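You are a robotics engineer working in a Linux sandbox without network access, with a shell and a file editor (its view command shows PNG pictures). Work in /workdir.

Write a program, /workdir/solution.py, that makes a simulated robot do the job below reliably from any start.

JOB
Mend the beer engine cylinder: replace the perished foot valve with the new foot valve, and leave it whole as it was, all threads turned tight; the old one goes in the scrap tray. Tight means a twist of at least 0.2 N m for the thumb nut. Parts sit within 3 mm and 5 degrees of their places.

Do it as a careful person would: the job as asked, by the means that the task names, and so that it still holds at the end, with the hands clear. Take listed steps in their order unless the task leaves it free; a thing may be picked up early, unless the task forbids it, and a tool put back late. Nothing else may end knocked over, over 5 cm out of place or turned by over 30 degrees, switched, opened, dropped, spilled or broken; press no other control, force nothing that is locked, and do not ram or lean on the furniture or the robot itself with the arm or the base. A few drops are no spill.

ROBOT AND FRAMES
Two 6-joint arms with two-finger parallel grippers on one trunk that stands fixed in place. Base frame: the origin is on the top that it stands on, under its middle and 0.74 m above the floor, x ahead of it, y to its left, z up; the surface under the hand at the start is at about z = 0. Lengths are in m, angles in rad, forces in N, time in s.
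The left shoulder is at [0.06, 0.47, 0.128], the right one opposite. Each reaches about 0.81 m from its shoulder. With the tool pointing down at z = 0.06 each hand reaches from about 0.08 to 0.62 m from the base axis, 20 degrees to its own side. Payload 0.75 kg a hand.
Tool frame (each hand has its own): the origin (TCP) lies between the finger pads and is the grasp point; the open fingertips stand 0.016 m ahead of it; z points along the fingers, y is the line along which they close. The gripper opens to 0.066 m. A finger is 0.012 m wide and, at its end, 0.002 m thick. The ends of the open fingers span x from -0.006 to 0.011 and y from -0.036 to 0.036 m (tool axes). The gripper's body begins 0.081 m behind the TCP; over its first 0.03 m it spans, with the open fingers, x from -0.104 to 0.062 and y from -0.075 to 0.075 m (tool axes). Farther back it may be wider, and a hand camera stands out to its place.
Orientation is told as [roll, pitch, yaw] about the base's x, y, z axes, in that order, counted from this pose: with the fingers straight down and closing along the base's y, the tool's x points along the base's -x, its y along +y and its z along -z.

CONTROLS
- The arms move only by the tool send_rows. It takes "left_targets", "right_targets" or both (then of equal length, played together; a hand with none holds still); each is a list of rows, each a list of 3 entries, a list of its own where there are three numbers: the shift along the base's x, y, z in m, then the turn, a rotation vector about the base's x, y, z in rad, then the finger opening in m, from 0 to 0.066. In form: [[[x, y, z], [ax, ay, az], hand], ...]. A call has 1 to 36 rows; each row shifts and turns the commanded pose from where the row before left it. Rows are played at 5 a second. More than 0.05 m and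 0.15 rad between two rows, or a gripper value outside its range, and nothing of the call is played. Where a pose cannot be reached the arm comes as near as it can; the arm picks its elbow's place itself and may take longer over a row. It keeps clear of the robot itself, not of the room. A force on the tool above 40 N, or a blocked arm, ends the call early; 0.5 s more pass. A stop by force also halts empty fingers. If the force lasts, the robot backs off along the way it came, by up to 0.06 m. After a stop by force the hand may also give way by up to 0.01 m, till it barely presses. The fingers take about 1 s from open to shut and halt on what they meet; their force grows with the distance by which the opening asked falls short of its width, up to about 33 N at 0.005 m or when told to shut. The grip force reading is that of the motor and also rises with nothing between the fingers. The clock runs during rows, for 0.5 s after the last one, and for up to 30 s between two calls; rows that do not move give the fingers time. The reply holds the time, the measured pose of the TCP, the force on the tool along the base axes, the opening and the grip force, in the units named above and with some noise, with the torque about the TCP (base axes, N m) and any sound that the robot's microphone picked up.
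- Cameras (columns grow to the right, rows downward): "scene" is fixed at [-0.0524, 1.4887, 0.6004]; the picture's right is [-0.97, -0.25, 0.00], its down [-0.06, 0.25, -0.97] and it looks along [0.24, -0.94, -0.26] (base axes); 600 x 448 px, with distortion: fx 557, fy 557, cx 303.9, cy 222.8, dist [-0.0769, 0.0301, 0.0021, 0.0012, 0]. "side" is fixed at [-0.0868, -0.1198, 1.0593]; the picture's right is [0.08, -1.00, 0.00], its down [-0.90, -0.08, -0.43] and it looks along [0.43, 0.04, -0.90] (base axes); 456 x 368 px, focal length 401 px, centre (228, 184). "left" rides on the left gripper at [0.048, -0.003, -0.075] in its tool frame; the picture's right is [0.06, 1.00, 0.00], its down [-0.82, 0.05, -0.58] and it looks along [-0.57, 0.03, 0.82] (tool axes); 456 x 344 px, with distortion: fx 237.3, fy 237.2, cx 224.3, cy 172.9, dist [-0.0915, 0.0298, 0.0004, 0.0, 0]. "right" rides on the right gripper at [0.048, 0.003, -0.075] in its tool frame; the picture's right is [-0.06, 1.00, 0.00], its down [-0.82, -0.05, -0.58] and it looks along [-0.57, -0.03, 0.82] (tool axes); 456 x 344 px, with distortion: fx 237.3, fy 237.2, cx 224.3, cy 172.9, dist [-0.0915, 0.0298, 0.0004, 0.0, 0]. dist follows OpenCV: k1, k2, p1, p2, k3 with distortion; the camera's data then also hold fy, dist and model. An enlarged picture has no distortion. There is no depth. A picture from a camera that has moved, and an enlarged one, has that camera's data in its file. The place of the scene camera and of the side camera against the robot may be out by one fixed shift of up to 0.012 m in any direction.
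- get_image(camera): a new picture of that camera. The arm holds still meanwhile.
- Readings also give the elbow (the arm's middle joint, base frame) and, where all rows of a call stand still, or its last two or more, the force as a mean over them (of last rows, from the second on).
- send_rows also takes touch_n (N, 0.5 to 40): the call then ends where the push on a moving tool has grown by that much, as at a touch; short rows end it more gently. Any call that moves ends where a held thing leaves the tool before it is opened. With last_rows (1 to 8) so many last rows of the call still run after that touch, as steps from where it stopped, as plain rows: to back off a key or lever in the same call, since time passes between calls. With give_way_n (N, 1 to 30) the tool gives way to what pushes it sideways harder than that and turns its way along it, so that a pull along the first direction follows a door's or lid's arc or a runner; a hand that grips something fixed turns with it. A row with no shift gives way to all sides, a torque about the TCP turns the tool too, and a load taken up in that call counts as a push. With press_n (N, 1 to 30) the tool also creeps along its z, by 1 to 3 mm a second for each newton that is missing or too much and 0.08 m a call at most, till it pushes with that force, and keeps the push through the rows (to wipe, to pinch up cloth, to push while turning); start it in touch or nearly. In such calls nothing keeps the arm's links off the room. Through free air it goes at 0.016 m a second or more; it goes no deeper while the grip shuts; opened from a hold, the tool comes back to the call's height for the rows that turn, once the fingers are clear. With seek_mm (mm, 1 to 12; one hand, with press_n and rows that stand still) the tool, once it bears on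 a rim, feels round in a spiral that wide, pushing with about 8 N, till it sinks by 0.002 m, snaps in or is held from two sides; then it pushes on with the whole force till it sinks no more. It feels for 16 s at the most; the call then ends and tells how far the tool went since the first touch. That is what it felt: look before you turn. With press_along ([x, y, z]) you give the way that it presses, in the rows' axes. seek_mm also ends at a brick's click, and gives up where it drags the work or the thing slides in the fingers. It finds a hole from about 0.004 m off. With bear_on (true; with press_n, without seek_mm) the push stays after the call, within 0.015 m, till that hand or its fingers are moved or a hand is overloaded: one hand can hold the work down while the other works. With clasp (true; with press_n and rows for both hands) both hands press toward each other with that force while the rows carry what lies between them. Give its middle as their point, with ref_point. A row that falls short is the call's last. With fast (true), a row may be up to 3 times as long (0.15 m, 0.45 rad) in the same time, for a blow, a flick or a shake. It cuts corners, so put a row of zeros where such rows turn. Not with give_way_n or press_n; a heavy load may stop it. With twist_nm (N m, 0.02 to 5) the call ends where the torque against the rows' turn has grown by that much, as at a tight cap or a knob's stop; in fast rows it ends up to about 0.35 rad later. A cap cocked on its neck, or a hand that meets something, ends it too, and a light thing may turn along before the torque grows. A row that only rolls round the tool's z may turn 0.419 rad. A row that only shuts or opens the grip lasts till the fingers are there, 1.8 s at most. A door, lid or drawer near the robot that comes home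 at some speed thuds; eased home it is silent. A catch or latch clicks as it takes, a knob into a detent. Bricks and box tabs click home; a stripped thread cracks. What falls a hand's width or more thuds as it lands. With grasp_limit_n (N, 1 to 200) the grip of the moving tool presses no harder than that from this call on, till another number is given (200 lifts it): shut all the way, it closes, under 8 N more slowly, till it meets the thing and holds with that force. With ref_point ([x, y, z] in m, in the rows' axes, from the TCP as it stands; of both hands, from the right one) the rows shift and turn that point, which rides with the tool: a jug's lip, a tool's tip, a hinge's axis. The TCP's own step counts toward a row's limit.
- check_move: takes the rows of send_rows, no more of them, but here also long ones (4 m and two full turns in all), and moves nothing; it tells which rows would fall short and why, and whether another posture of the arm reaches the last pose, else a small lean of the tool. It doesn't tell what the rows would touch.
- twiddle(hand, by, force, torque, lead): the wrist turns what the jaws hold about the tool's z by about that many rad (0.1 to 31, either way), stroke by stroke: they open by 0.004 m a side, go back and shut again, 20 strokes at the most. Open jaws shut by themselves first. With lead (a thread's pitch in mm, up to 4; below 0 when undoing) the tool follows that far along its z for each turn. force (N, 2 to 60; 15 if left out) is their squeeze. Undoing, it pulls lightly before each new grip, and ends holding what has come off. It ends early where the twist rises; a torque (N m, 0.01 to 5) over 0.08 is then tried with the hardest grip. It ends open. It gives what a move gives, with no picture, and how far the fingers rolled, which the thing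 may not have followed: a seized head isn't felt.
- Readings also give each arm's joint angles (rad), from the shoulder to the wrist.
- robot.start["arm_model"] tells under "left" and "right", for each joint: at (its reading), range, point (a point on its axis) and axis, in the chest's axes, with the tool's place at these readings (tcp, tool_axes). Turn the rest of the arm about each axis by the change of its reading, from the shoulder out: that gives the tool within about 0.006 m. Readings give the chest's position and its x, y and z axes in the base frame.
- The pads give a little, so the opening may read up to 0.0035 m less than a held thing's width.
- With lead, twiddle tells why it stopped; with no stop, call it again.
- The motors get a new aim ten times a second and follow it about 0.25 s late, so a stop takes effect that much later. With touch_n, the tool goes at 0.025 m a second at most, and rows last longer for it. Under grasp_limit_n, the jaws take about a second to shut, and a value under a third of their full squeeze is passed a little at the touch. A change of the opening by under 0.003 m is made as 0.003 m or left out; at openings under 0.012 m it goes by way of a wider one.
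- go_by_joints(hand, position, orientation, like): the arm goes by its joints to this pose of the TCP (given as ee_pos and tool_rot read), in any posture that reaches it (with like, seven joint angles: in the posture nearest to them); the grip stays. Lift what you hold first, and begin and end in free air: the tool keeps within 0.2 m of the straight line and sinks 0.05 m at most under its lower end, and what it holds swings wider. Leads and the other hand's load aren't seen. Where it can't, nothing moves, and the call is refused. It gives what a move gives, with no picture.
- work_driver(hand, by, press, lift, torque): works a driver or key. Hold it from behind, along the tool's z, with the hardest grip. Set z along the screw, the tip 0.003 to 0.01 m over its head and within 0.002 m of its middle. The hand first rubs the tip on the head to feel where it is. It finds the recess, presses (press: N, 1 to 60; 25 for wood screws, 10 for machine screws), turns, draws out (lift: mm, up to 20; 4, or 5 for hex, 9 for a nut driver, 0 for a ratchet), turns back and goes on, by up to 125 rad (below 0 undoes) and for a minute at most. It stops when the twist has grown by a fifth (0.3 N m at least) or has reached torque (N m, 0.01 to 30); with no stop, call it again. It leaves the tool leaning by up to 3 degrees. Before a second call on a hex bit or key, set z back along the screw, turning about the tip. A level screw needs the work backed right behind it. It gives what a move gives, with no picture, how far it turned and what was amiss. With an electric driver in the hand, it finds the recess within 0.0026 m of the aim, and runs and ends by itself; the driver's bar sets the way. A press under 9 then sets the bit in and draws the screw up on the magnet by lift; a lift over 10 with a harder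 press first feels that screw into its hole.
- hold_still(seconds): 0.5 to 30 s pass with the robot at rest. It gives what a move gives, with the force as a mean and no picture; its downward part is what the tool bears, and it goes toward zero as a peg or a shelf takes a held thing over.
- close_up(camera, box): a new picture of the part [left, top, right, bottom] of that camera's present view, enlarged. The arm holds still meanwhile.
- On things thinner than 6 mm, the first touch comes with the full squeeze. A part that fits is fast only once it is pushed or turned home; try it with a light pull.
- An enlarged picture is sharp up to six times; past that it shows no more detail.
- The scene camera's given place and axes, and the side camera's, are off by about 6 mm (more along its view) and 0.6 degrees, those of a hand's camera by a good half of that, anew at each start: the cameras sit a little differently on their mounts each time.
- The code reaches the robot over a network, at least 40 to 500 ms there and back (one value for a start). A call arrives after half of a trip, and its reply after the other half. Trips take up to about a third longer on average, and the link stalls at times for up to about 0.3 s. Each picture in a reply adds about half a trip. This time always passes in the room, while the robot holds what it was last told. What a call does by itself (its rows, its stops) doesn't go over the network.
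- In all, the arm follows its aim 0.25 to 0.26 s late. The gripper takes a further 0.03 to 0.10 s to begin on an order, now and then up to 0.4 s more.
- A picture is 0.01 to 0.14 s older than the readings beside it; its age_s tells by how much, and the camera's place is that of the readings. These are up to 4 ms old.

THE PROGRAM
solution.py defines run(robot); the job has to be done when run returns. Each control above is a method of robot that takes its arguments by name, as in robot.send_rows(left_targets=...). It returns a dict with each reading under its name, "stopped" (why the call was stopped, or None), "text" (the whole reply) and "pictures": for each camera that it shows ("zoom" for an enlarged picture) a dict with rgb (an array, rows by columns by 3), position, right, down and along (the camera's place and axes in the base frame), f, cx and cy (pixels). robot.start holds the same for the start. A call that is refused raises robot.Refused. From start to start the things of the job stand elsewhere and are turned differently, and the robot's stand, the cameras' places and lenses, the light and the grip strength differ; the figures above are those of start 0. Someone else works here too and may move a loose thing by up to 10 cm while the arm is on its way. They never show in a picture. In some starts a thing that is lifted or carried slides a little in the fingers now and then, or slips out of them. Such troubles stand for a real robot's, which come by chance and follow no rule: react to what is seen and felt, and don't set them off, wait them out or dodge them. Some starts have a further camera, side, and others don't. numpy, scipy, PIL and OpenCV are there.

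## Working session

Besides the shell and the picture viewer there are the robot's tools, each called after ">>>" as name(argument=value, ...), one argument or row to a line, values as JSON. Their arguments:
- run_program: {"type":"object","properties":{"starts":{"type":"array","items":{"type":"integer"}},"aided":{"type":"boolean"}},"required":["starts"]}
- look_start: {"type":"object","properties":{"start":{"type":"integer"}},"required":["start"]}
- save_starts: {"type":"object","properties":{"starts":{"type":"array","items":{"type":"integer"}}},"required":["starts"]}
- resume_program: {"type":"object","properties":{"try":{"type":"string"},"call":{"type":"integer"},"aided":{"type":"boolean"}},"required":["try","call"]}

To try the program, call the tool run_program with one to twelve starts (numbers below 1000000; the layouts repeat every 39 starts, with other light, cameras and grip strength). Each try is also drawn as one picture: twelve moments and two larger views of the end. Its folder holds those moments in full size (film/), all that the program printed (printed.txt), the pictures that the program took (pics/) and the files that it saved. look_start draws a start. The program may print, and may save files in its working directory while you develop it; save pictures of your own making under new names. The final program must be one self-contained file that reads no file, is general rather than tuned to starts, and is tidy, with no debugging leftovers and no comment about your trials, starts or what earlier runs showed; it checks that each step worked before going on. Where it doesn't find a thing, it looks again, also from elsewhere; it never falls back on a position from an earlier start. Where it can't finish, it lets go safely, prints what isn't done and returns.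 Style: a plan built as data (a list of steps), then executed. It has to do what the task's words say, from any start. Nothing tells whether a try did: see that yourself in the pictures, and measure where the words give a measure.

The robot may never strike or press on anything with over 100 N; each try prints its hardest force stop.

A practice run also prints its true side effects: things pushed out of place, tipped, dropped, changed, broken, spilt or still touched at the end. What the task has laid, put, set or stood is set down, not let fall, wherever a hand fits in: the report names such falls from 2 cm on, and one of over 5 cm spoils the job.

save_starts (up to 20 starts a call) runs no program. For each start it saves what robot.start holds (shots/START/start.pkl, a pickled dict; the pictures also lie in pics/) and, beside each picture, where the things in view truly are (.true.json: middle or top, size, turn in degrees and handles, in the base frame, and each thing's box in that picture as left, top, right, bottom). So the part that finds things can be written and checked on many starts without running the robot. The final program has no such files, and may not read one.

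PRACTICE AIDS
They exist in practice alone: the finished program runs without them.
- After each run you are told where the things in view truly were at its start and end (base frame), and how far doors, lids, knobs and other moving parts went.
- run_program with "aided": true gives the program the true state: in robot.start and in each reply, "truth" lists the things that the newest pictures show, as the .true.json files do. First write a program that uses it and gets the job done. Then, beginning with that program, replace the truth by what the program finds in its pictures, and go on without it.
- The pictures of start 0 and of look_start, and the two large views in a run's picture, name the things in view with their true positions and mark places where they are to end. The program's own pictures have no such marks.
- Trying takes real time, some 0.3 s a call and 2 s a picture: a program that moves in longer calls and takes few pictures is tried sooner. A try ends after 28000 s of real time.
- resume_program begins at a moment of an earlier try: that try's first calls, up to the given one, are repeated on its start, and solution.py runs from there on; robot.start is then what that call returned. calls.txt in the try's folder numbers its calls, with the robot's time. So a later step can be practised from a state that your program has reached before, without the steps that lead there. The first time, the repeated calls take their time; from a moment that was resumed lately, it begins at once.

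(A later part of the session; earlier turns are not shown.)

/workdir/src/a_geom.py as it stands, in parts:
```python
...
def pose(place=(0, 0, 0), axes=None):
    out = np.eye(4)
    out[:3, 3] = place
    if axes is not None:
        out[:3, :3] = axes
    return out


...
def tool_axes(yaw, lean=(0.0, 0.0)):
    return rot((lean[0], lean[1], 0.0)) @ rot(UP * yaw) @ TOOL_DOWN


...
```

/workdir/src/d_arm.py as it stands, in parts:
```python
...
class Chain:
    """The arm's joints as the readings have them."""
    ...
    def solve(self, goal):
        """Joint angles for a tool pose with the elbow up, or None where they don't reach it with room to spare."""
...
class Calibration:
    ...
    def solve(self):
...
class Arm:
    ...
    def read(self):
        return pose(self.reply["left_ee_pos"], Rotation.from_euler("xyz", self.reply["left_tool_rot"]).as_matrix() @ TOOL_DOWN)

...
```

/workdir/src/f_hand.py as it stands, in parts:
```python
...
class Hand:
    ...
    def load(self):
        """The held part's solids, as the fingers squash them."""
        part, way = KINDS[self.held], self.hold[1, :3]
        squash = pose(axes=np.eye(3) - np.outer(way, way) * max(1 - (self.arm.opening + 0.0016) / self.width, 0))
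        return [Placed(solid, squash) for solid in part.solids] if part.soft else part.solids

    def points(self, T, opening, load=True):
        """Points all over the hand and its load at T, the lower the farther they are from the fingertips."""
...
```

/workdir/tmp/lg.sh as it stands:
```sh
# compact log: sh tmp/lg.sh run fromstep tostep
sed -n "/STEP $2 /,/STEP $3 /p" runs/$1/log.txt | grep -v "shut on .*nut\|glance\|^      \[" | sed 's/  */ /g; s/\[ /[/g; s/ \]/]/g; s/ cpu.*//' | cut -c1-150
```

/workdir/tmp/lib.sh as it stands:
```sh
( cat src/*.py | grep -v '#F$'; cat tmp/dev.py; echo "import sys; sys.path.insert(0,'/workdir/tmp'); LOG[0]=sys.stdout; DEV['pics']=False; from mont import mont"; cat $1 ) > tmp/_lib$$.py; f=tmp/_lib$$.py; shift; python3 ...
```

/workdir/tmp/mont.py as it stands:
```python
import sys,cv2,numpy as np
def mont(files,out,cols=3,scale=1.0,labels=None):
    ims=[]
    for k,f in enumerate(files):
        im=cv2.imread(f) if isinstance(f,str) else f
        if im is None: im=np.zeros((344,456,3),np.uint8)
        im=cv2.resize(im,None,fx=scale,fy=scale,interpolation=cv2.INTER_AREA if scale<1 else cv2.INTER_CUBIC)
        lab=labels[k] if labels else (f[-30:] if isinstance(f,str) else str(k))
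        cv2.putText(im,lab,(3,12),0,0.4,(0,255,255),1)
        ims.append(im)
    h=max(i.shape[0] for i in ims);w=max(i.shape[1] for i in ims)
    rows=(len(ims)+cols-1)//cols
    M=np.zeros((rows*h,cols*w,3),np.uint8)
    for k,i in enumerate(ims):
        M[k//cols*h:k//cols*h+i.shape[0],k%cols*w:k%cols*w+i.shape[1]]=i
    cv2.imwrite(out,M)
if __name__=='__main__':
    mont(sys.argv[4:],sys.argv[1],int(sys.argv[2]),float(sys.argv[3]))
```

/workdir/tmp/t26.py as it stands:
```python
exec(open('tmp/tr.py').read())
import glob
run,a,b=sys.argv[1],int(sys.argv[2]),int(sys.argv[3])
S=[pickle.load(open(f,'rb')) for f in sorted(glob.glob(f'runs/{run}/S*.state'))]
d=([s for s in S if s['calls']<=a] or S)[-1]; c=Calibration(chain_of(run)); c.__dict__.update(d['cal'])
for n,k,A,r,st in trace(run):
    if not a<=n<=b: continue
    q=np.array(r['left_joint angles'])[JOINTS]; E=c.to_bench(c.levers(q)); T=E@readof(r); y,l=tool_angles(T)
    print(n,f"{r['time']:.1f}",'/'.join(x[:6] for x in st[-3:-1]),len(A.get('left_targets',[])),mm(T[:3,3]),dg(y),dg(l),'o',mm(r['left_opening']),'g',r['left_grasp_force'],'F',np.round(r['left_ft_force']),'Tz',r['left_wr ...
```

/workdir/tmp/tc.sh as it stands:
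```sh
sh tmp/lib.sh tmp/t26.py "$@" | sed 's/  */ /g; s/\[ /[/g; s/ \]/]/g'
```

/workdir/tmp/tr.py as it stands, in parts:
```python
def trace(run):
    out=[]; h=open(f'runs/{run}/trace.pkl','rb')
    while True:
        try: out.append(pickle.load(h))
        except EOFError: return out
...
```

```bash
cd /workdir; sh tmp/lg.sh 033_start22 2 3 | head -60; sh tmp/tc.sh 033_start22 75 125
```

```text
STEP 2 take off the left nut t=56 call 29
 [019_sight] share 0.72 n 412 d [-0.4 0.1 -0.2] [-0. 0. 0.] 
 [020_left_nut] share 0.59 n 273 d [0.1 0.2 0.3] [-0. -0.7 -0.] at [0.1 50.2 165.3] tilt 0.7 yaw -0.0
 stroke t=76 off [-0.7 -1.2 2.1] [0.3 -0.4 0.] F [-0.2, 1.0, -3.2] Tz -0.06 o 24.2 q5 2.80
 stroke t=88 off [-0.6 -0.5 0.3] [0.2 -0.1 -0.] F [1.1, -1.1, 0.5] Tz -0.08 o 24.2 q5 2.80
 stroke t=102 off [-0.9 -0.7 0.8] [-0.1 -0. -0.] F [-1.1, 3.3, 0.8] Tz -0.04 o 24.6 q5 2.81
 stroke t=114 off [-1.1 -0.1 1.7] [0.1 -0.1 -0.] F [-0.7, -0.4, 0.5] Tz -0.06 o 24.2 q5 2.80
 stroke t=124 off [-0.6 -1.5 2.9] [0.2 0.1 0.] F [5.0, -5.7, -19.1] Tz -0.08 o 22.6 q5 2.79
 stroke t=138 off [-0.9 -0.3 1.4] [0.3 -0. 0.] F [1.9, -3.1, -11.5] Tz -0.11 o 22.6 q5 2.80
 stroke t=149 off [-0.9 0.3 1.1] [0.4 0.8 -0.] F [-0.6, -2.6, -1.5] Tz -0.06 o 22.6 q5 2.79
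 stroke t=162 off [-1.2 -0.1 4.1] [0.2 0.1 -0.] F [1.4, -3.5, -3.6] Tz -0.07 o 22.6 q5 2.80
 STOP stopped in row 12 (left hand): the held thing left the tool; the commanded pose is now the measured one
TROUBLE the arm was stopped (stopped in row 12 (left hand): the held thing left the tool; the commanded pose is now the measured one) t 174.4 call 88 
 DROPPED left nut [-19.2 50.6 173.6]
 find left nut
 [021_left_nut] share 0.63 n 174 d [0.1 0.6 -5.6] [1.4 -0.6 0.] at [0.1 50.6 171.4] tilt 1.5 yaw -0.0
 [023_sight] share 0.67 n 235 d [-0. 0.2 0.2] [-0. 0. -0.] 
 [024_left_nut] share 0.60 n 275 d [-0.2 -0.3 -0.3] [-1.3 -0.2 -0.1] at [-0.1 50.3 171.] tilt 0.8 yaw -0.1
 STOP stopped in row 13 (left hand): the held thing left the tool; the commanded pose is now the measured one
TROUBLE the arm was stopped (stopped in row 13 (left hand): the held thing left the tool; the commanded pose is now the measured one) t 201.3 call 104
 DROPPED left nut [-12.3 42.3 178.8]
 find left nut
 [025_left_nut] share 0.31 n 182 d [0. 2.7 2.9] [-0.3 0.3 0.] at [0. 52.7 173.9] tilt 0.4 yaw 0.0
 [026_left_nut] share 0.00 n 0 d [0. 0. 0.] [0. 0. 0.] at [-12.3 42.3 0.] tilt 0.0 yaw -0.0
 [027_left_nut] share 0.29 n 57 d [-2.4 -24.4 -1.5] [5.8 3.4 -18.2] at [57.5 -2.4 11.] tilt 83.4 yaw 111.4
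 [028_left_nut] share 0.38 n 68 d [-24.3 7.3 -4.9] [-4.2 0.1 4.2] at [30.5 79.3 7.6] tilt 85.8 yaw -89.4
 [029_left_nut] share 0.74 n 22 d [-19.4 9.9 -2.7] [1.2 2.3 -6.8] at [21.1 57.3 17.8] tilt 92.6 yaw 149.6
 [031_left_nut] share 0.23 n 175 d [-3.8 1.9 -4.9] [1.9 -1. 0.1] at [-3.8 51.9 172.1] tilt 2.1 yaw 0.1
 [032_left_nut] share 0.00 n 0 d [0. 0. 0.] [0. 0. 0.] at [-12.3 42.3 0.] tilt 0.0 yaw -0.0
 [033_left_nut] share 0.20 n 84 d [-0.5 -1.7 0.] [0.2 -15.8 -5.3] at [142.5 202.2 12.5] tilt 105.8 yaw -1.9
 [034_left_nut] share 0.29 n 78 d [4. -1.7 1.8] [1.7 0.1 3.5] at [139.8 145.4 14.3] tilt 88.3 yaw 93.6
 [035_left_nut] share 0.61 n 92 d [2.4 -19.4 5.3] [7.7 -0.2 -0.] at [-10.2 79.3 17.8] tilt 97.7 yaw 88.8
 [039_rack] share 0.29 n 217 d [-13.9 13.9 -0.] [-0. 0. 0.4] at [7.9 67.3 -0.] tilt 0.0 yaw 90.4
 [040_rack] share 0.72 n 40 d [-22.4 -1.9 -0.] [0. -0. 0.1] at [19.5 11.5 -0.] tilt 0.0 yaw 0.1
 [041_rack] share 0.13 n 191 d [-8.9 -0.6 -0.] [0. 0. -1.7] at [43.1 97.6 -0.] tilt 0.0 yaw 148.3
TROUBLE the hand has no room at the left nut t 239.3 call 130 at [-55.3 133.5 199.6] ['unscrew:1743', 'park:1619', 'stand_up:1605', 'take_anyhow:1592'
 find rack
 [043_rack] share 0.92 n 31 d [-1.5 -1.1 -0.] [0. -0. 0.2] at [17.9 10.5 -0.] tilt 0.0 yaw 0.2
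TROUBLE the hand has no room at the left nut t 254.7 call 136 at [-179.4 74.9 203.6] ['unscrew:1743', 'park:1619', 'stand_up:1605', 'take_anyhow:1592'
75 145.6 shut/grip 2 [-1.8 49.9 189.] 144.3 [-0.2 0.2] o 23.4 g 33.6 F [-2. 1. 3.] Tz 0.02 q5 -2.79 
76 149.3 unscre/roll 14 [-0.9 51. 191.2] 104.5 [0.4 0.8] o 22.6 g 32.9 F [-1. -3. -2.] Tz -0.06 q5 2.79 
77 150.7 let_go/grip 2 [-0.8 52.7 191.1] 105.0 [1. 0.8] o 33.5 g 0.1 F [0. 0. -2.] Tz -0.05 q5 2.80 
78 154.6 wind/roll 14 [-0. 51.9 191.6] 144.8 [0.6 0.7] o 33.5 g 0.0 F [0. -1. -0.] Tz 0.05 q5 -2.79 
79 155.6 settle/go 1 [-0.9 49.2 195.9] 144.1 [-0.7 -0.4] o 33.5 g 0.1 F [2. -2. 1.] Tz -0.06 q5 -2.79 
80 156.8 settle/go 1 [-0.6 50.8 191.8] 144.5 [-0.3 -0.3] o 33.5 g 0.0 F [-0. -1. 1.] Tz -0.03 q5 -2.79 
81 158.3 shut/grip 2 [-1.3 50.1 191.1] 144.7 [-0.2 -0.3] o 22.6 g 33.6 F [-3. 0. 3.] Tz -0.04 q5 -2.78 
82 161.9 unscre/roll 14 [-1.4 50.7 194.5] 104.9 [0.1 0.] o 22.6 g 32.7 F [1. -4. -4.] Tz -0.07 q5 2.80 
83 163.4 let_go/grip 2 [-1.1 52.1 195.] 105.8 [0.5 -0.1] o 33.5 g 0.0 F [1. -1. -1.] Tz -0.03 q5 2.82 
84 167.1 wind/roll 14 [-0.7 53.5 194.8] 145.1 [0.7 0.1] o 33.5 g 0.1 F [-0. 1. -0.] Tz 0.07 q5 -2.78 
85 168.2 settle/go 1 [-0. 48.7 193.] 144.3 [-0.6 -0.2] o 33.5 g 0.0 F [1. -1. 1.] Tz 0.04 q5 -2.79 
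86 169.4 settle/go 1 [-0.7 50.3 191.3] 144.3 [-0.3 -0.] o 33.5 g 0.0 F [0. -1. 1.] Tz -0.06 q5 -2.79 
87 170.9 shut/grip 2 [-1. 49.7 190.7] 144.4 [-0.3 -0.] o 23.8 g 33.3 F [-1. -0. 2.] Tz -0.06 q5 -2.79 
88 174.4 unscre/roll 14 [-18.5 50.7 193.3] 34.6 [0.8 2.6] o 0.0 g 25.8 F [0. 0. 0.] Tz 0.06 q5 1.60 STOP
89 175.7 free_h/grip 2 [-18.5 50.7 193.3] 34.6 [0.8 2.6] o 0.0 g 25.7 F [-0. 1. 0.] Tz 0.05 q5 1.60 
90 176.9 let_go/grip 2 [-18.5 50.7 193.3] 34.6 [0.8 2.6] o 0.0 g 26.1 F [-0. 0. 0.] Tz 0.05 q5 1.60 
91 178.1 plumb/go 1 [-19.2 49.3 208.3] 34.1 [0.3 1.9] o 0.0 g 25.2 F [1. -0. -1.] Tz -0.01 q5 1.60 
92 182.2 reach/go 16 [-57.5 112.2 287.] -56.8 [-6.3 -2.] o 65.9 g 0.0 F [-1. -0. -1.] Tz 0.02 q5 -0.00 
94 185.6 reach/go 7 [87.8 28.6 203.8] -45.1 [-6.1 -5.9] o 65.9 g 0.0 F [-1. 1. -1.] Tz -0.07 q5 0.02 
96 188.2 reach/go 5 [7.1 48.9 229.3] -53.6 [-0.7 -0.9] o 33.9 g 0.1 F [1. -1. 2.] Tz -0.04 q5 0.02 
97 189.3 unscre/over_r 0 [6.6 49. 227.3] -53.6 [-0.4 -0.7] o 33.9 g 0.1 F [0. 0. 1.] Tz -0.03 q5 0.02 
100 193.3 wind/roll 7 [7.4 47.9 226.3] 145.5 [-0.2 -0.6] o 33.9 g 0.1 F [1. -1. 2.] Tz 0.01 q5 -2.78 
101 195.0 settle/go 4 [0.3 51.2 188.8] 144.7 [0.4 0.3] o 33.9 g 0.1 F [2. -2. 1.] Tz -0.02 q5 -2.79 
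102 196.1 settle/go 1 [0.3 50.7 189.2] 145.1 [0.1 0.2] o 33.9 g 0.0 F [2. -1. 1.] Tz -0.04 q5 -2.78 
103 197.5 shut/grip 2 [-0.5 49. 189.2] 145.1 [-0.1 -0.1] o 23.4 g 32.9 F [3. -3. 0.] Tz -0.22 q5 -2.77 
104 201.3 unscre/roll 14 [-12.4 42.2 197.] 74.4 [-1.1 1.] o 0.0 g 26.1 F [-0. 0. 1.] Tz 0.01 q5 2.30 STOP
105 202.6 free_h/grip 2 [-12.4 42.2 197.] 74.4 [-1.1 1.] o 0.0 g 25.8 F [-1. -1. 0.] Tz 0.02 q5 2.30 
106 203.8 let_go/grip 2 [-12.4 42.2 197.] 74.4 [-1.1 1.] o 0.0 g 25.5 F [-0. -0. 0.] Tz -0.01 q5 2.30 
107 205.3 plumb/go 3 [-11.2 40.1 234.4] 73.9 [-1.2 0.7] o 0.0 g 26.0 F [-0. 1. -1.] Tz -0.04 q5 2.29 
108 210.5 reach/go 21 [-48.3 104.2 290.9] -56.0 [-5.9 -2.8] o 65.9 g 0.1 F [1. -1. 2.] Tz 0.08 q5 0.01 
115 221.9 reach/go 11 [-92.1 33.1 279.3] 7.6 [2.6 -10.4] o 65.9 g 0.1 F [0. 2. -1.] Tz -0.03 q5 1.55 
122 234.4 reach/go 15 [-145.9 73.1 202.] -83.2 [-7.2 0.3] o 65.9 g 0.1 F [1. -1. 1.] Tz 0.02 q5 0.02 
124 236.3 reach/go 2 [-179.7 74.6 201.4] -94.2 [-8.4 1.] o 65.9 g 0.0 F [1. -2. 1.] Tz 0.03 q5 0.01 
```

```bash
cd /workdir && cat tmp/tr.py; cat > tmp/t30.py <<'EOF'
exec(open('tmp/tr.py').read())
import glob
for run in sorted(glob.glob('runs/03[0-3]_*')):
    run=run[5:]; prev=None; line=[]
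    for n,k,A,r,st in trace(run):
        if prev is not None and 'unscrew' in st and st[-2]=='roll' and 'wind' not in st or prev is not None and 'unscrew' in st and 'roll' in st and 'wind' not in st:
            rise=sum(x[0][2] for x in A['left_targets'])
            if rise>0.004: line.append(f"{(r['left_ee_pos'][2]-prev['left_ee_pos'][2])*1e3:.1f}/{r['left_ft_force'][2]:.0f}"+('LOST'+r['stopped'][14:17] if r['stopped'] else ''))
            elif line and line[-1]!='|': line.append('|')
        elif r['stopped'] and 'left the tool' in r['stopped'] and 'dropping' != st[-1]: line.append('<'+'/'.join(st[-5:-2])+'@'+str(n)+'>')
        prev=r
    print(run,' '.join(line))
EOF
sh tmp/lib.sh tmp/t30.py; python3 tmp/mont.py tmp/m.png 4 0.7 runs/033_start22/021_left_nut.jpg runs/033_start22/025_left_nut.jpg runs/033_start22/031_left_nut.jpg runs/033_start22/035_left_nut.jpg
```

```text
def trace(run):
    out=[]; h=open(f'runs/{run}/trace.pkl','rb')
    while True:
        try: out.append(pickle.load(h))
        except EOFError: return out
def chain_of(run):
    import glob
    d=pickle.load(open(sorted(glob.glob(f'runs/{run}/S*.state'))[0],'rb'))['start']; return Chain(d['arm_model']['left'],np.array(d['chest position']))
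def readof(r): return pose(r["left_ee_pos"], Rotation.from_euler("xyz", r["left_tool_rot"]).as_matrix() @ TOOL_DOWN)
def joints(run):
    ch=chain_of(run); cmd=None; rows=[]
    for n,k,a,r,st in trace(run):
        if k=='go_by_joints': cmd=readof({'left_ee_pos':a['position'],'left_tool_rot':a['orientation']})
        elif k=='send_rows' and cmd is not None:
            for s,t,o in a['left_targets']: cmd=pose(cmd[:3,3]+s,rot(t)@cmd[:3,:3])
            if r['stopped']: cmd=readof(r)
        if cmd is not None and k in('send_rows','go_by_joints'):
            q=np.array(r['left_joint angles'])[JOINTS]; J=ch.jacobian(q); read=readof(r)
            qq=q+np.linalg.solve(J,gap_between(ch.frames(q)[2],read))
            rows.append((n,len(a.get('left_targets',[])),qq,np.linalg.solve(J,gap_between(read,cmd)),st,r))
    return rows
030_start0 1.1/-6 2.6/-3 3.8/-3 | 1.2/-15 3.4/-2 3.5/-2 <sweep/stand_off/reach@327>
030_start11 0.8/-10 3.2/-3 5.4/-3 | 1.1/-12 2.7/-2 6.2/-2
030_start13 1.4/-9 3.7/-1 <reach/rise/plumb@85> 3.1/0LOST 6  6.1/-3 | 0.8/-4 1.9/-1 3.9/-1
030_start19 1.4/-10 4.4/-3 | 1.4/-8 2.9/-2 2.9/-3 2.6/0 2.1/-3 2.3/0 10.4/-2
030_start2 1.8/-15 3.8/-2 | 1.1/-17 4.3/-2
030_start3 1.5/-12 1.2/-10 7.6/-1 | 1.2/-11 3.7/-3
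030_start4 1.2/-16 2.8/-2 4.2/-4 | 1.3/-15 3.9/-2 <take/rise/plumb@488>
030_start5 1.0/-15 0.9/-15 2.9/-2 6.3/-2 | 0.7/-4 3.6/-2
031_start2 1.6/-17 2.7/-1 7.8/-2 | 1.3/-13 0.9/-17 9.1/-1
031_start3 0.9/-17 2.8/-4 3.8/-1 | 0.9/-13 5.5/-2
031_start4 1.6/-12 5.4/-4 | 1.2/-11 7.2/-2
032_start10 0.5/-8 2.0/-2 3.5/-1 3.9/-2 | 0.9/-6 4.5/-2
032_start12 1.2/-15 1.2/-5 1.3/-4 4.1/-2 | 1.2/-7 3.1/-3 3.7/-0
032_start14 1.7/-13 7.6/-2 | 1.1/-16 4.4/-2
032_start15 1.2/-11 0.5/-4 6.8/-3 | 1.1/-13 4.7/-1 <rise/plumb/go@145> 0.5/-0LOST 6  9.2/-2
032_start16 1.0/-17 5.1/-4 | 1.1/-16 4.1/-3
032_start6 0.9/-11 4.4/-2
032_start8 1.2/-16 0.8/-8 4.1/-3 | 1.0/-8 3.5/-2
032_start9 1.4/-17 2.8/-4 3.0/-3 4.5/-3 | 1.5/-12 3.4/-1 6.8/-2
033_start17 1.3/-14 3.1/-3 3.8/-2 | 0.7/-9 4.4/-3
033_start20 1.0/-15 5.7/-2 | 1.3/-16 3.3/-4 4.4/-2
033_start22 1.6/-19 1.5/-12 2.1/-2 3.4/-4 2.3/0LOST 12 7.6/1LOST 13
033_start25 1.2/-13 4.1/-3 | 1.3/-8 7.7/-2
033_start26 0.8/-1 3.5/-2 4.8/-5 | 1.4/-8 3.9/-2
033_start27 1.5/-18 3.0/-2 4.0/-2 | 1.4/-8 8.1/-1
033_start28 1.5/-11 2.8/-3 4.1/-3 | 5.1/-5
033_start29 1.4/-7 4.9/-2 | 0.9/-10 4.8/-1
```

View /workdir/tmp/m.png

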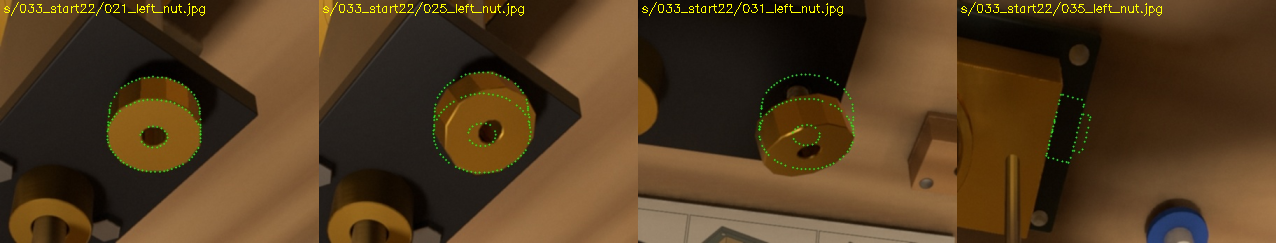

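```bash
cd /workdir; sh tmp/tc.sh 030_start13 81 86; echo; sh tmp/tc.sh 030_start13 96 104 | grep -B3 STOP; echo; sh tmp/tc.sh 032_start15 141 146; echo; sh tmp/tc.sh 032_start15 150 170 | grep -B3 STOP; echo;  sh tmp/tc.sh 030_start4 485 489; echo; sh tmp/tc.sh 030_start0 324 328
```

```text
81 144.2 settle/trim 1 [1.6 50.3 190.6] 158.1 [0.1 -0.3] o 33.8 g 0.0 F [-3. 2. -2.] Tz -0.02 q5 -2.78 
82 145.2 settle/trim 1 [-0.1 49.6 190.4] 157.6 [0.1 0.1] o 33.8 g 0.0 F [-3. 2. -2.] Tz 0.06 q5 -2.79 
83 146.6 shut/grip 2 [0.7 50.6 190.4] 157.7 [0.2 -0.] o 22.9 g 32.8 F [-1. 3. -0.] Tz 0.01 q5 -2.79 
84 150.3 unscre/roll 14 [0.7 49.4 194.] 117.2 [0.3 0.6] o 22.6 g 32.5 F [0. 1. -1.] Tz -0.06 q5 2.79 
85 151.8 plumb/go 3 [1.2 48.4 232.1] 118.1 [-0.2 0.4] o 0.0 g 26.3 F [-0. 0. -1.] Tz -0.01 q5 2.80 STOP
86 153.1 free_h/grip 2 [1.3 48.4 232.2] 118.1 [-0.2 0.3] o 0.0 g 25.9 F [1. 0. 1.] Tz 0.0 q5 2.80 

97 173.2 settle/go 5 [-3.4 51.2 189.2] 156.2 [0.4 0.7] o 34.1 g 0.1 F [1. -1. 1.] Tz 0.01 q5 -2.81 
98 174.2 settle/go 1 [0.1 50.6 191.2] 157.1 [-0. 0.1] o 34.1 g 0.0 F [-2. 2. -2.] Tz 0.0 q5 -2.80 
99 175.7 shut/grip 2 [0.7 50.5 191.2] 157.2 [-0.2 -0.2] o 24.2 g 33.1 F [-4. 2. 1.] Tz -0.02 q5 -2.80 
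100 178.0 unscre/roll 14 [10.6 62.7 194.3] -77.9 [1.2 -0.5] o 0.0 g 25.4 F [-0. -1. 0.] Tz 0.04 q5 -0.65 STOP

141 264.7 go/droppi 1 [0.4 -51.3 194.5] 137.1 [-0.5 -0.3] o 33.8 g 0.1 F [2. -3. 2.] Tz -0.03 q5 -2.79 
142 265.8 go/droppi 1 [-0.1 -49.3 190.2] 138.2 [-0.1 -0.2] o 33.8 g 0.0 F [2. -3. 1.] Tz -0.03 q5 -2.77 
143 267.2 grip/droppi 2 [0.2 -49.6 189.7] 138.3 [-0.2 -0.3] o 22.8 g 33.1 F [1. -3. 2.] Tz -0.05 q5 -2.77 
144 270.8 roll/droppi 14 [-0.2 -49.2 194.4] 98.6 [0.4 -0.] o 22.8 g 33.2 F [-0. -0. -1.] Tz -0.05 q5 2.82 
145 272.2 go/droppi 1 [-1.2 -51.2 215.1] 99.1 [0.2 -0.1] o 0.0 g 25.8 F [-0. 0. -2.] Tz 0.03 q5 2.83 STOP
146 273.4 grip/droppi 2 [-1.2 -51.2 215.2] 99.1 [0.2 -0.2] o 0.0 g 25.7 F [-1. 2. -1.] Tz -0.03 q5 2.83 

158 294.3 go/droppi 1 [-1.2 -50.5 189.6] 137.5 [-0. 0.] o 33.8 g 0.0 F [1. 0. 1.] Tz -0.05 q5 -2.78 
159 295.4 trim/droppi 1 [0.6 -49.4 189.2] 137.9 [0. 0.1] o 33.8 g 0.1 F [0. -1. 1.] Tz 0.0 q5 -2.78 
160 296.8 grip/droppi 2 [0.2 -49.8 188.4] 138.0 [-0. -0.1] o 23.2 g 33.0 F [0. -1. 0.] Tz 0.01 q5 -2.77 
161 299.2 roll/droppi 14 [16.4 -36.9 188.6] -93.5 [1.5 -1.1] o 0.0 g 25.7 F [0. -1. -0.] Tz 0.07 q5 -0.56 STOP

485 634.8 settle/go 1 [135.3 311. 136.5] -30.0 [0.1 0.3] o 27.9 g 0.1 F [0. -0. 1.] Tz -0.06 q5 -0.61 
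486 636.2 shut/grip 2 [135.1 310.6 135.6] -29.8 [0.3 0.4] o 9.0 g 33.0 F [0. 1. 1.] Tz -0.05 q5 -0.60 
487 637.4 take/go 3 [132.9 310.1 142.] -29.8 [0.2 1.5] o 9.0 g 33.0 F [-1. 0. -3.] Tz -0.05 q5 -0.60 
488 638.7 plumb/go 3 [135.3 310.4 183.8] -29.8 [0.2 1.6] o 0.0 g 25.7 F [-0. -1. -2.] Tz 0.01 q5 -0.60 STOP
489 639.7 free_h/grip 2 [136.2 310.3 183.8] -29.8 [0.2 1.3] o 0.0 g 25.6 F [1. -0. 1.] Tz -0.06 q5 -0.60 

325 498.0 reach/go 9 [-180.5 156.3 246.6] -60.3 [-13.3 -7.5] o 9.5 g 33.3 F [1. 0. 2.] Tz -0.03 q5 0.04 
327 501.2 reach/go 9 [-46.6 -28.2 238.8] -56.9 [-10.8 -7.3] o 0.0 g 22.4 F [0. -0. 0.] Tz -0.04 q5 0.05 STOP
328 502.1 free_h/grip 2 [-46.6 -28.2 238.8] -56.9 [-10.8 -7.3] o 0.0 g 22.3 F [1. -0. 0.] Tz -0.05 q5 0.05 
```

```bash
cd /workdir && ls shots | tr '\n' ' '; cat > tmp/t31.py <<'EOF'
import glob, json
rows=[]
for d in sorted(glob.glob('shots/*'),key=lambda s:int(s[6:])):
    s=pickle.load(open(d+'/start.pkl','rb')); ch=Chain(s['arm_model']['left'],np.array(s['chest position']))
    th={}
    for f in glob.glob(d+'/pics/*.true.json'):
        j=json.load(open(f)); j=j if isinstance(j,list) else j.get('things',j)
        for t in j: th.setdefault(t['name'],t)
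    def at(k):
        t=[t for n,t in th.items() if k in n]
        if not t: return None
        t=t[0]; return np.array(t.get('centre') or t.get('middle') or t.get('top'))
    c=at('barrel'); zs=np.arange(0.25,0.45,0.002)
    top=max([z for z in zs if ch.solve(pose((c[0],c[1],z),tool_axes(-1.57))) is not None] or [0])
    dist=lambda p: None if p is None else round(float(np.hypot(*(p-ch.points[0])[:2])),3)
    rows.append((dist(c),int(d[6:]),round(float(top),3),dist(at('tray')),dist(at('foot valve'))))
for r in sorted(rows)[::-1][:8]+sorted(rows)[:3]: print(r)
print('tray',sorted([(r[3],r[1]) for r in rows if r[3]])[::-1][:10]); print('valve',sorted([(r[4],r[1]) for r in rows if r[4]])[::-1][:8], sorted([(r[4],r[1]) for r in rows if r[4]])[:4]); print(ch.span,ch.wrist,ch.limits)
EOF
sh tmp/lib.sh tmp/t31.py; sh tmp/lg.sh 033_start27 5 6 | head -12; sh tmp/lg.sh 033_start29 8 9 | head -60
```

```text
0 1 10 11 12 13 14 15 16 17 18 19 2 20 21 22 23 24 25 26 27 28 29 3 30 31 32 33 34 35 36 37 38 4 5 6 7 8 9 (0.439, 27, 0.332, 0.628, 0.508)
(0.426, 29, 0.344, 0.605, 0.535)
(0.418, 19, 0.348, 0.545, 0.466)
(0.413, 33, 0.352, 0.31, 0.504)
(0.39, 14, 0.366, 0.62, 0.552)
(0.39, 0, 0.364, 0.502, 0.481)
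(0.389, 26, 0.366, 0.449, 0.312)
(0.387, 6, 0.366, 0.564, 0.495)
(0.281, 1, 0.398, 0.491, 0.303)
(0.319, 38, 0.392, 0.527, 0.264)
(0.326, 18, 0.39, 0.575, 0.209)
tray [(0.628, 27), (0.62, 14), (0.62, 10), (0.611, 31), (0.605, 29), (0.604, 34), (0.588, 16), (0.583, 13), (0.581, 7), (0.575, 18)]
valve [(0.552, 14), (0.535, 29), (0.526, 8), (0.511, 23), (0.508, 27), (0.504, 33), (0.5, 36), (0.495, 6)] [(0.208, 35), (0.209, 18), (0.234, 15), (0.24, 3)]
0.6059283843044818 [-0.0001 -0.0001 -0.1997] [[-3.0543  3.0543]
 [-1.8151  1.2217]
 [ 0.0349  3.1067]
 [-3.0543  3.0543]
 [-1.8326  2.1991]
 [-3.0543  3.0543]]
STEP 5 take out the piston t=348 call 193
 choose room 0.028 yaw -90.0 lean [0. -0.] at [0. -2. 198.]
 choose room 0.028 yaw -90.0 lean [0. -0.] at [0. -2. 198.]
 choose room 0.028 yaw -90.0 lean [0. -0.] at [0. -2. 198.]
 [042_sight] share 0.77 n 170 d [-0. -0.1 0.2] [-0. -0. -0.] 
 [043_piston] share 0.83 n 111 d [-0.1 -0.1 -1.7] [0.1 0. -0.] at [-0.1 -0.1 58.3] tilt 0.1 yaw -0.0
 grip at t=366 off [0.1 0.7 0.8] [-0.1 -0.2 0.1] F [3.3, -3.9, 1.5] Tz 0.03 o 40.2 q5 -0.79
 shut on piston: 9.0
TROUBLE the arm does not reach there t 372.6 call 210 at [1.6 -3.6 288.2] ['park:1622', 'fetch:1614', 'take:1547', 'rise:1182', 'plumb:941', 'go:916']
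TROUBLE the arm does not reach there t 373.9 call 211 at [2. -3.9 289.1] ['recover:1839', 'free_hand:1835', 'rise:1182', 'plumb:941', 'go:916']
TROUBLE the arm does not reach there t 375.2 call 212 at [2. -3.9 289.1] ['recover:1839', 'free_hand:1835', 'rise:1182', 'plumb:941', 'go:916']
TROUBLE the arm does not reach there t 376.5 call 213 at [2. -3.9 289.1] ['recover:1839', 'free_hand:1835', 'rise:1182', 'plumb:941', 'go:916']
STEP 8 put the perished valve in the scrap tray t=446 call 286
 [064_tray] share 0.65 n 72 d [-2.8 3.6 -0.] [0. 0. 0.1] at [42.3 -201.3 -0.] tilt 0.0 yaw 67.3
 choose room 0.028 yaw -57.0 lean [-1.7 -1.1] at [0.8 -1.2 58.1]
 choose room 0.028 yaw -57.0 lean [-1.7 -1.1] at [0.8 -1.2 58.1]
 choose room 0.028 yaw -57.0 lean [-1.7 -1.1] at [0.8 -1.2 58.1]
 [065_sight] share 0.76 n 338 d [-0.1 -0.1 -0.1] [0. 0.1 -0.] 
 [066_old_valve] share 0.74 n 218 d [0.3 -0.4 -0.8] [0. 0.1 -0.] at [0.3 -0.4 17.2] tilt 0.1 yaw -0.0
 grip at t=468 off [0.6 -0.2 0.3] [0.1 -0. 0.1] F [-0.2, 1.3, -1.6] Tz 0.03 o 39.9 q5 -0.23
 shut on old valve: 9.5
 [067_tray] share 0.63 n 51 d [1.2 -0.8 -0.] [-0. 0. 0.1] at [43.5 -202.1 -0.] tilt 0.0 yaw 67.4
 choose room 0.028 yaw -23.9 lean [-9.7 -7.1] at [44.8 -199.9 44.7]
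 [068_held] share 0.57 n 244 d [-0.8 0.1 -0.] [0.1 -0.6 -0.3] at [4.5 -0. 40.] tilt 178.2 yaw 122.8
 lowered t=484 off [0.7 -0.8 -0.5] [0.2 -0.1 0.1] F [0.7, -0.7, 0.8] Tz -0.04 o 9.5 q5 0.55
 lowered t=485 off [0.8 -1.1 -1.5] [0. -0.1 0.1] F [-0.4, -1.3, 1.1] Tz -0.03 o 9.5 q5 0.55
 bears t=486 off [0.8 -1.1 -1.6] [0. -0.1 0.1] F [-0.3, 0.1, 0.7] Tz -0.04 o 9.5 q5 0.55
 [069_tray] share 0.64 n 73 d [-1.2 3.2 0.] [0. 0. 0.1] at [42.3 -198.9 -0.] tilt 0.0 yaw 67.5
 [070_old_valve] share 0.13 n 221 d [-13.2 2.6 -3.2] [0.3 -0.1 0.2] at [32.6 -203.2 -0.2] tilt 10.0 yaw 33.1
 find old valve
 [071_old_valve] share 0.36 n 133 d [-11.3 -0.7 -2.9] [1.9 3.4 -4.6] at [34.4 -206.5 20.1] tilt 118.6 yaw -1.4
 [072_old_valve] share 0.46 n 165 d [-10.2 -7.5 2.1] [-9.5 -0.1 0.1] at [75.1 -338.9 25.1] tilt 131.5 yaw -89.8
 [073_old_valve] share 0.27 n 147 d [-11.8 -7.6 27.3] [-5.8 1.4 1.9] at [20.6 -306. 50.3] tilt 116.2 yaw 58.8
 [074_old_valve] share 0.46 n 140 d [-6.7 -10.3 5.8] [0.8 0.6 0.1] at [18.8 -353.6 39.8] tilt 179.0 yaw -179.9
 [076_old_valve] share 0.46 n 117 d [-8.1 -2.2 -3.] [-0.9 -3.2 2.2] at [37.7 -208. 20.] tilt 125.2 yaw 0.8
 [077_old_valve] share 0.30 n 151 d [8.7 5.7 -0.1] [-0. 0.1 2.6] at [114.4 -296.9 13.9] tilt 89.9 yaw -154.2
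 [078_old_valve] share 0.54 n 150 d [2.2 -7.8 10.5] [-17. -0. -0.] at [2.6 -332.5 33.5] tilt 139.0 yaw -90.0
TROUBLE the old valve is not in the tray t 516.2 call 331 at [-31.9 -97.8 213.3] ['scrap:1652']
 [080_tray] share 0.69 n 76 d [-0.3 -0.3 -0.] [0. 0. -0.2] at [42. -199.2 -0.] tilt 0.0 yaw 67.2
 [081_old_valve] share 0.28 n 128 d [3.6 0.3 2.] [-2.4 -1.4 -0.2] at [6.2 -332.2 35.5] tilt 141.4 yaw -89.0
 find old valve
 [082_old_valve] share 0.46 n 211 d [-0.1 0.6 9.6] [-8.6 0.1 -0.1] at [2.6 -331.9 32.6] tilt 130.6 yaw -90.2
 [083_old_valve] share 0.48 n 189 d [-6.8 -3.1 9.4] [-8.5 0.1 -0.] at [71.8 -331.9 32.4] tilt 130.5 yaw -90.2
 [084_old_valve] share 0.48 n 189 d [15.5 -4.5 10.2] [-8.5 0.1 -0.1] at [71.1 -331.2 33.2] tilt 130.5 yaw -90.2
 [085_old_valve] share 0.49 n 218 d [3.9 -4.7 10.1] [-8.6 0.1 0.] at [2.5 -331.4 33.1] tilt 130.6 yaw -90.2
 [087_old_valve] share 0.41 n 180 d [7.6 7.4 -0.3] [-0.1 5.9 0.1] at [157.9 173.4 22.7] tilt 116.1 yaw -0.0
 [088_old_valve] share 0.53 n 117 d [-21.7 -11. 4.3] [-0.1 3.7 0.4] at [353.2 115. 267.5] tilt 3.7 yaw 0.4
TROUBLE the hand has no room at the old valve t 580.0 call 346 at [226.7 148.2 174.6] ['scrap:1644', 'take_anyhow:1592', 'take:1529']
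 [091_tray] share 0.66 n 72 d [0.1 0.1 -0.] [0. 0. 0.2] at [42.1 -199. -0.] tilt 0.0 yaw 67.4
 [092_old_valve] share 0.00 n 0 d [0. 0. 0.] [0. 0. 0.] at [353.2 115. 267.5] tilt 3.7 yaw 0.4
 find old valve
 [093_old_valve] share 0.00 n 0 d [0. 0. 0.] [0. 0. 0.] at [353.2 115. 0.] tilt 0.0 yaw 0.0
 [094_old_valve] share 0.51 n 106 d [15.2 -15.9 -0.8] [0.1 0. -6.3] at [432.3 264.8 13.2] tilt 89.9 yaw 107.9
 [095_old_valve] share 0.46 n 109 d [11.4 2.1 5.2] [-0.1 0.1 -6.1] at [425.5 261.8 19.2] tilt 90.0 yaw -141.5
 [096_old_valve] share 0.57 n 88 d [1.3 -3.5 -1.1] [0.2 -15.4 -2.] at [231.3 -39.6 12.9] tilt 105.4 yaw -0.4
 [098_rack] share 0.41 n 159 d [1.6 1.8 0.] [0. -0. -2.2] at [228.3 68.4 0.] tilt 0.0 yaw -2.2
 [099_rack] share 0.26 n 123 d [-2.7 13.6 0.] [0. -0. -2.2] at [158.6 76.9 0.] tilt 0.0 yaw 87.8
 [100_rack] share 0.39 n 147 d [33.6 11.4 0.] [0. 0. -2.1] at [233.8 48. 0.] tilt 0.0 yaw -2.1
 choose room 0.004 yaw -2.1 lean [-0.8 -21.4] at [210.7 -34.3 24.]
 [102_old_valve] share 0.18 n 279 d [6.5 2. 5.8] [0.3 -1.3 -0.2] at [236.3 -33.1 23.4] tilt 106.7 yaw 0.3
 find old valve
 [103_old_valve] share 0.40 n 133 d [1.4 -2.1 -7.7] [0.9 8.9 -1.7] at [231.2 -37.1 15.3] tilt 113.1 yaw -0.0
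 [104_old_valve] share 0.22 n 173 d [9.3 0.3 6.5] [1.2 -2.9 -2.8] at [232.1 74.9 29.5] tilt 124.9 yaw -1.0
 [105_old_valve] share 0.14 n 184 d [11.4 -4.5 4.7] [0.1 -0.5 -2.] at [181.5 75.6 18.7] tilt 89.5 yaw 15.2
 [106_old_valve] share 0.29 n 200 d [6.1 5.9 5.6] [0.3 4.8 -0.6] at [196.3 -7.5 8.7] tilt 61.8 yaw -0.0
 [108_old_valve] share 0.37 n 183 d [0.5 -0. 2.8] [0.7 -6.5 -1.6] at [230.3 -35. 25.8] tilt 128.5 yaw -0.6
 [109_old_valve] share 0.14 n 188 d [0.7 -2.4 -3.3] [-1.9 -0.8 1.9] at [133.2 39.8 19.7] tilt 120.1 yaw 90.6
 [110_old_valve] share 0.18 n 169 d [-4.2 -9.3 -0.3] [-0.8 -0. -3.1] at [164.4 40.5 13.7] tilt 90.8 yaw -89.7
 [111_old_valve] share 0.51 n 201 d [9.9 9. 18.2] [0.3 -5.3 -1.6] at [215.6 83.2 41.2] tilt 127.3 yaw -1.0
 [113_old_valve] share 0.19 n 144 d [5.6 -4.4 3.7] [0.8 -0.4 -0.1] at [139.6 163.6 37.7] tilt 179.1 yaw 179.9
 [114_old_valve] share 0.33 n 134 d [-22.1 -12.2 -8.6] [0.3 6.1 0.4] at [347. 104.8 283.9] tilt 173.9 yaw -179.6
 [115_old_valve] share 0.56 n 104 d [-12.3 -15.6 3.3] [-0. 2.9 0.2] at [356.6 41.4 266.7] tilt 2.9 yaw 0.2
```

```bash
cd /workdir; cd runs/033_start29 && python3 ../../tmp/mont.py ../../tmp/m.png 4 0.7 069_tray.jpg 070_old_valve.jpg 071_old_valve.jpg 076_old_valve.jpg 078_old_valve.jpg 088_old_valve.jpg 096_old_valve.jpg 068_held.jpg; cd ../..; sh tmp/tc.sh 033_start29 308 322
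```

```text
308 477.6 reach/go 7 [-1.2 -139.2 209.8] -54.1 [-6.4 -5.2] o 9.5 g 33.0 F [-3. 5. -3.] Tz -0.01 q5 0.03 
310 480.2 reach/go 6 [44.7 -195.2 82.9] -23.6 [-9.1 -7.7] o 9.5 g 33.0 F [-1. 2. 0.] Tz -0.02 q5 0.56 
312 482.3 plumb/go 3 [45.2 -201.7 52.1] -24.2 [-9.7 -6.8] o 9.5 g 33.0 F [1. -0. 2.] Tz 0.03 q5 0.54 
313 483.7 lower/go 3 [45.3 -200.6 44.1] -24.2 [-9.2 -6.7] o 9.5 g 33.4 F [1. -1. 1.] Tz -0.04 q5 0.55 
314 484.7 set_do/lower 1 [45.4 -200.9 43.1] -24.1 [-9.3 -6.7] o 9.5 g 32.9 F [-0. -1. 1.] Tz -0.03 q5 0.55 
315 485.6 set_do/lower 1 [45.4 -200.9 43.] -24.1 [-9.3 -6.7] o 9.5 g 33.6 F [-0. 0. 1.] Tz -0.04 q5 0.55 
316 487.0 let_go/grip 2 [44.8 -200.2 39.] -24.2 [-9. -6.5] o 24.6 g 0.2 F [1. -3. 2.] Tz 0.04 q5 0.55 
317 488.2 plumb/go 2 [44.4 -199.8 66.6] -24.2 [-8.3 -5.9] o 24.4 g 0.0 F [-1. 2. -2.] Tz -0.02 q5 0.55 
318 490.2 reach/go 6 [0.3 -146. 210.5] -53.8 [-7.3 -3.8] o 65.8 g 0.1 F [4. -6. 2.] Tz 0.05 q5 0.03 
321 492.4 reach/go 1 [-0. -138.2 204.8] -54.0 [-6.1 -4.7] o 65.8 g 0.1 F [3. -7. 2.] Tz 0.02 q5 0.02 
```

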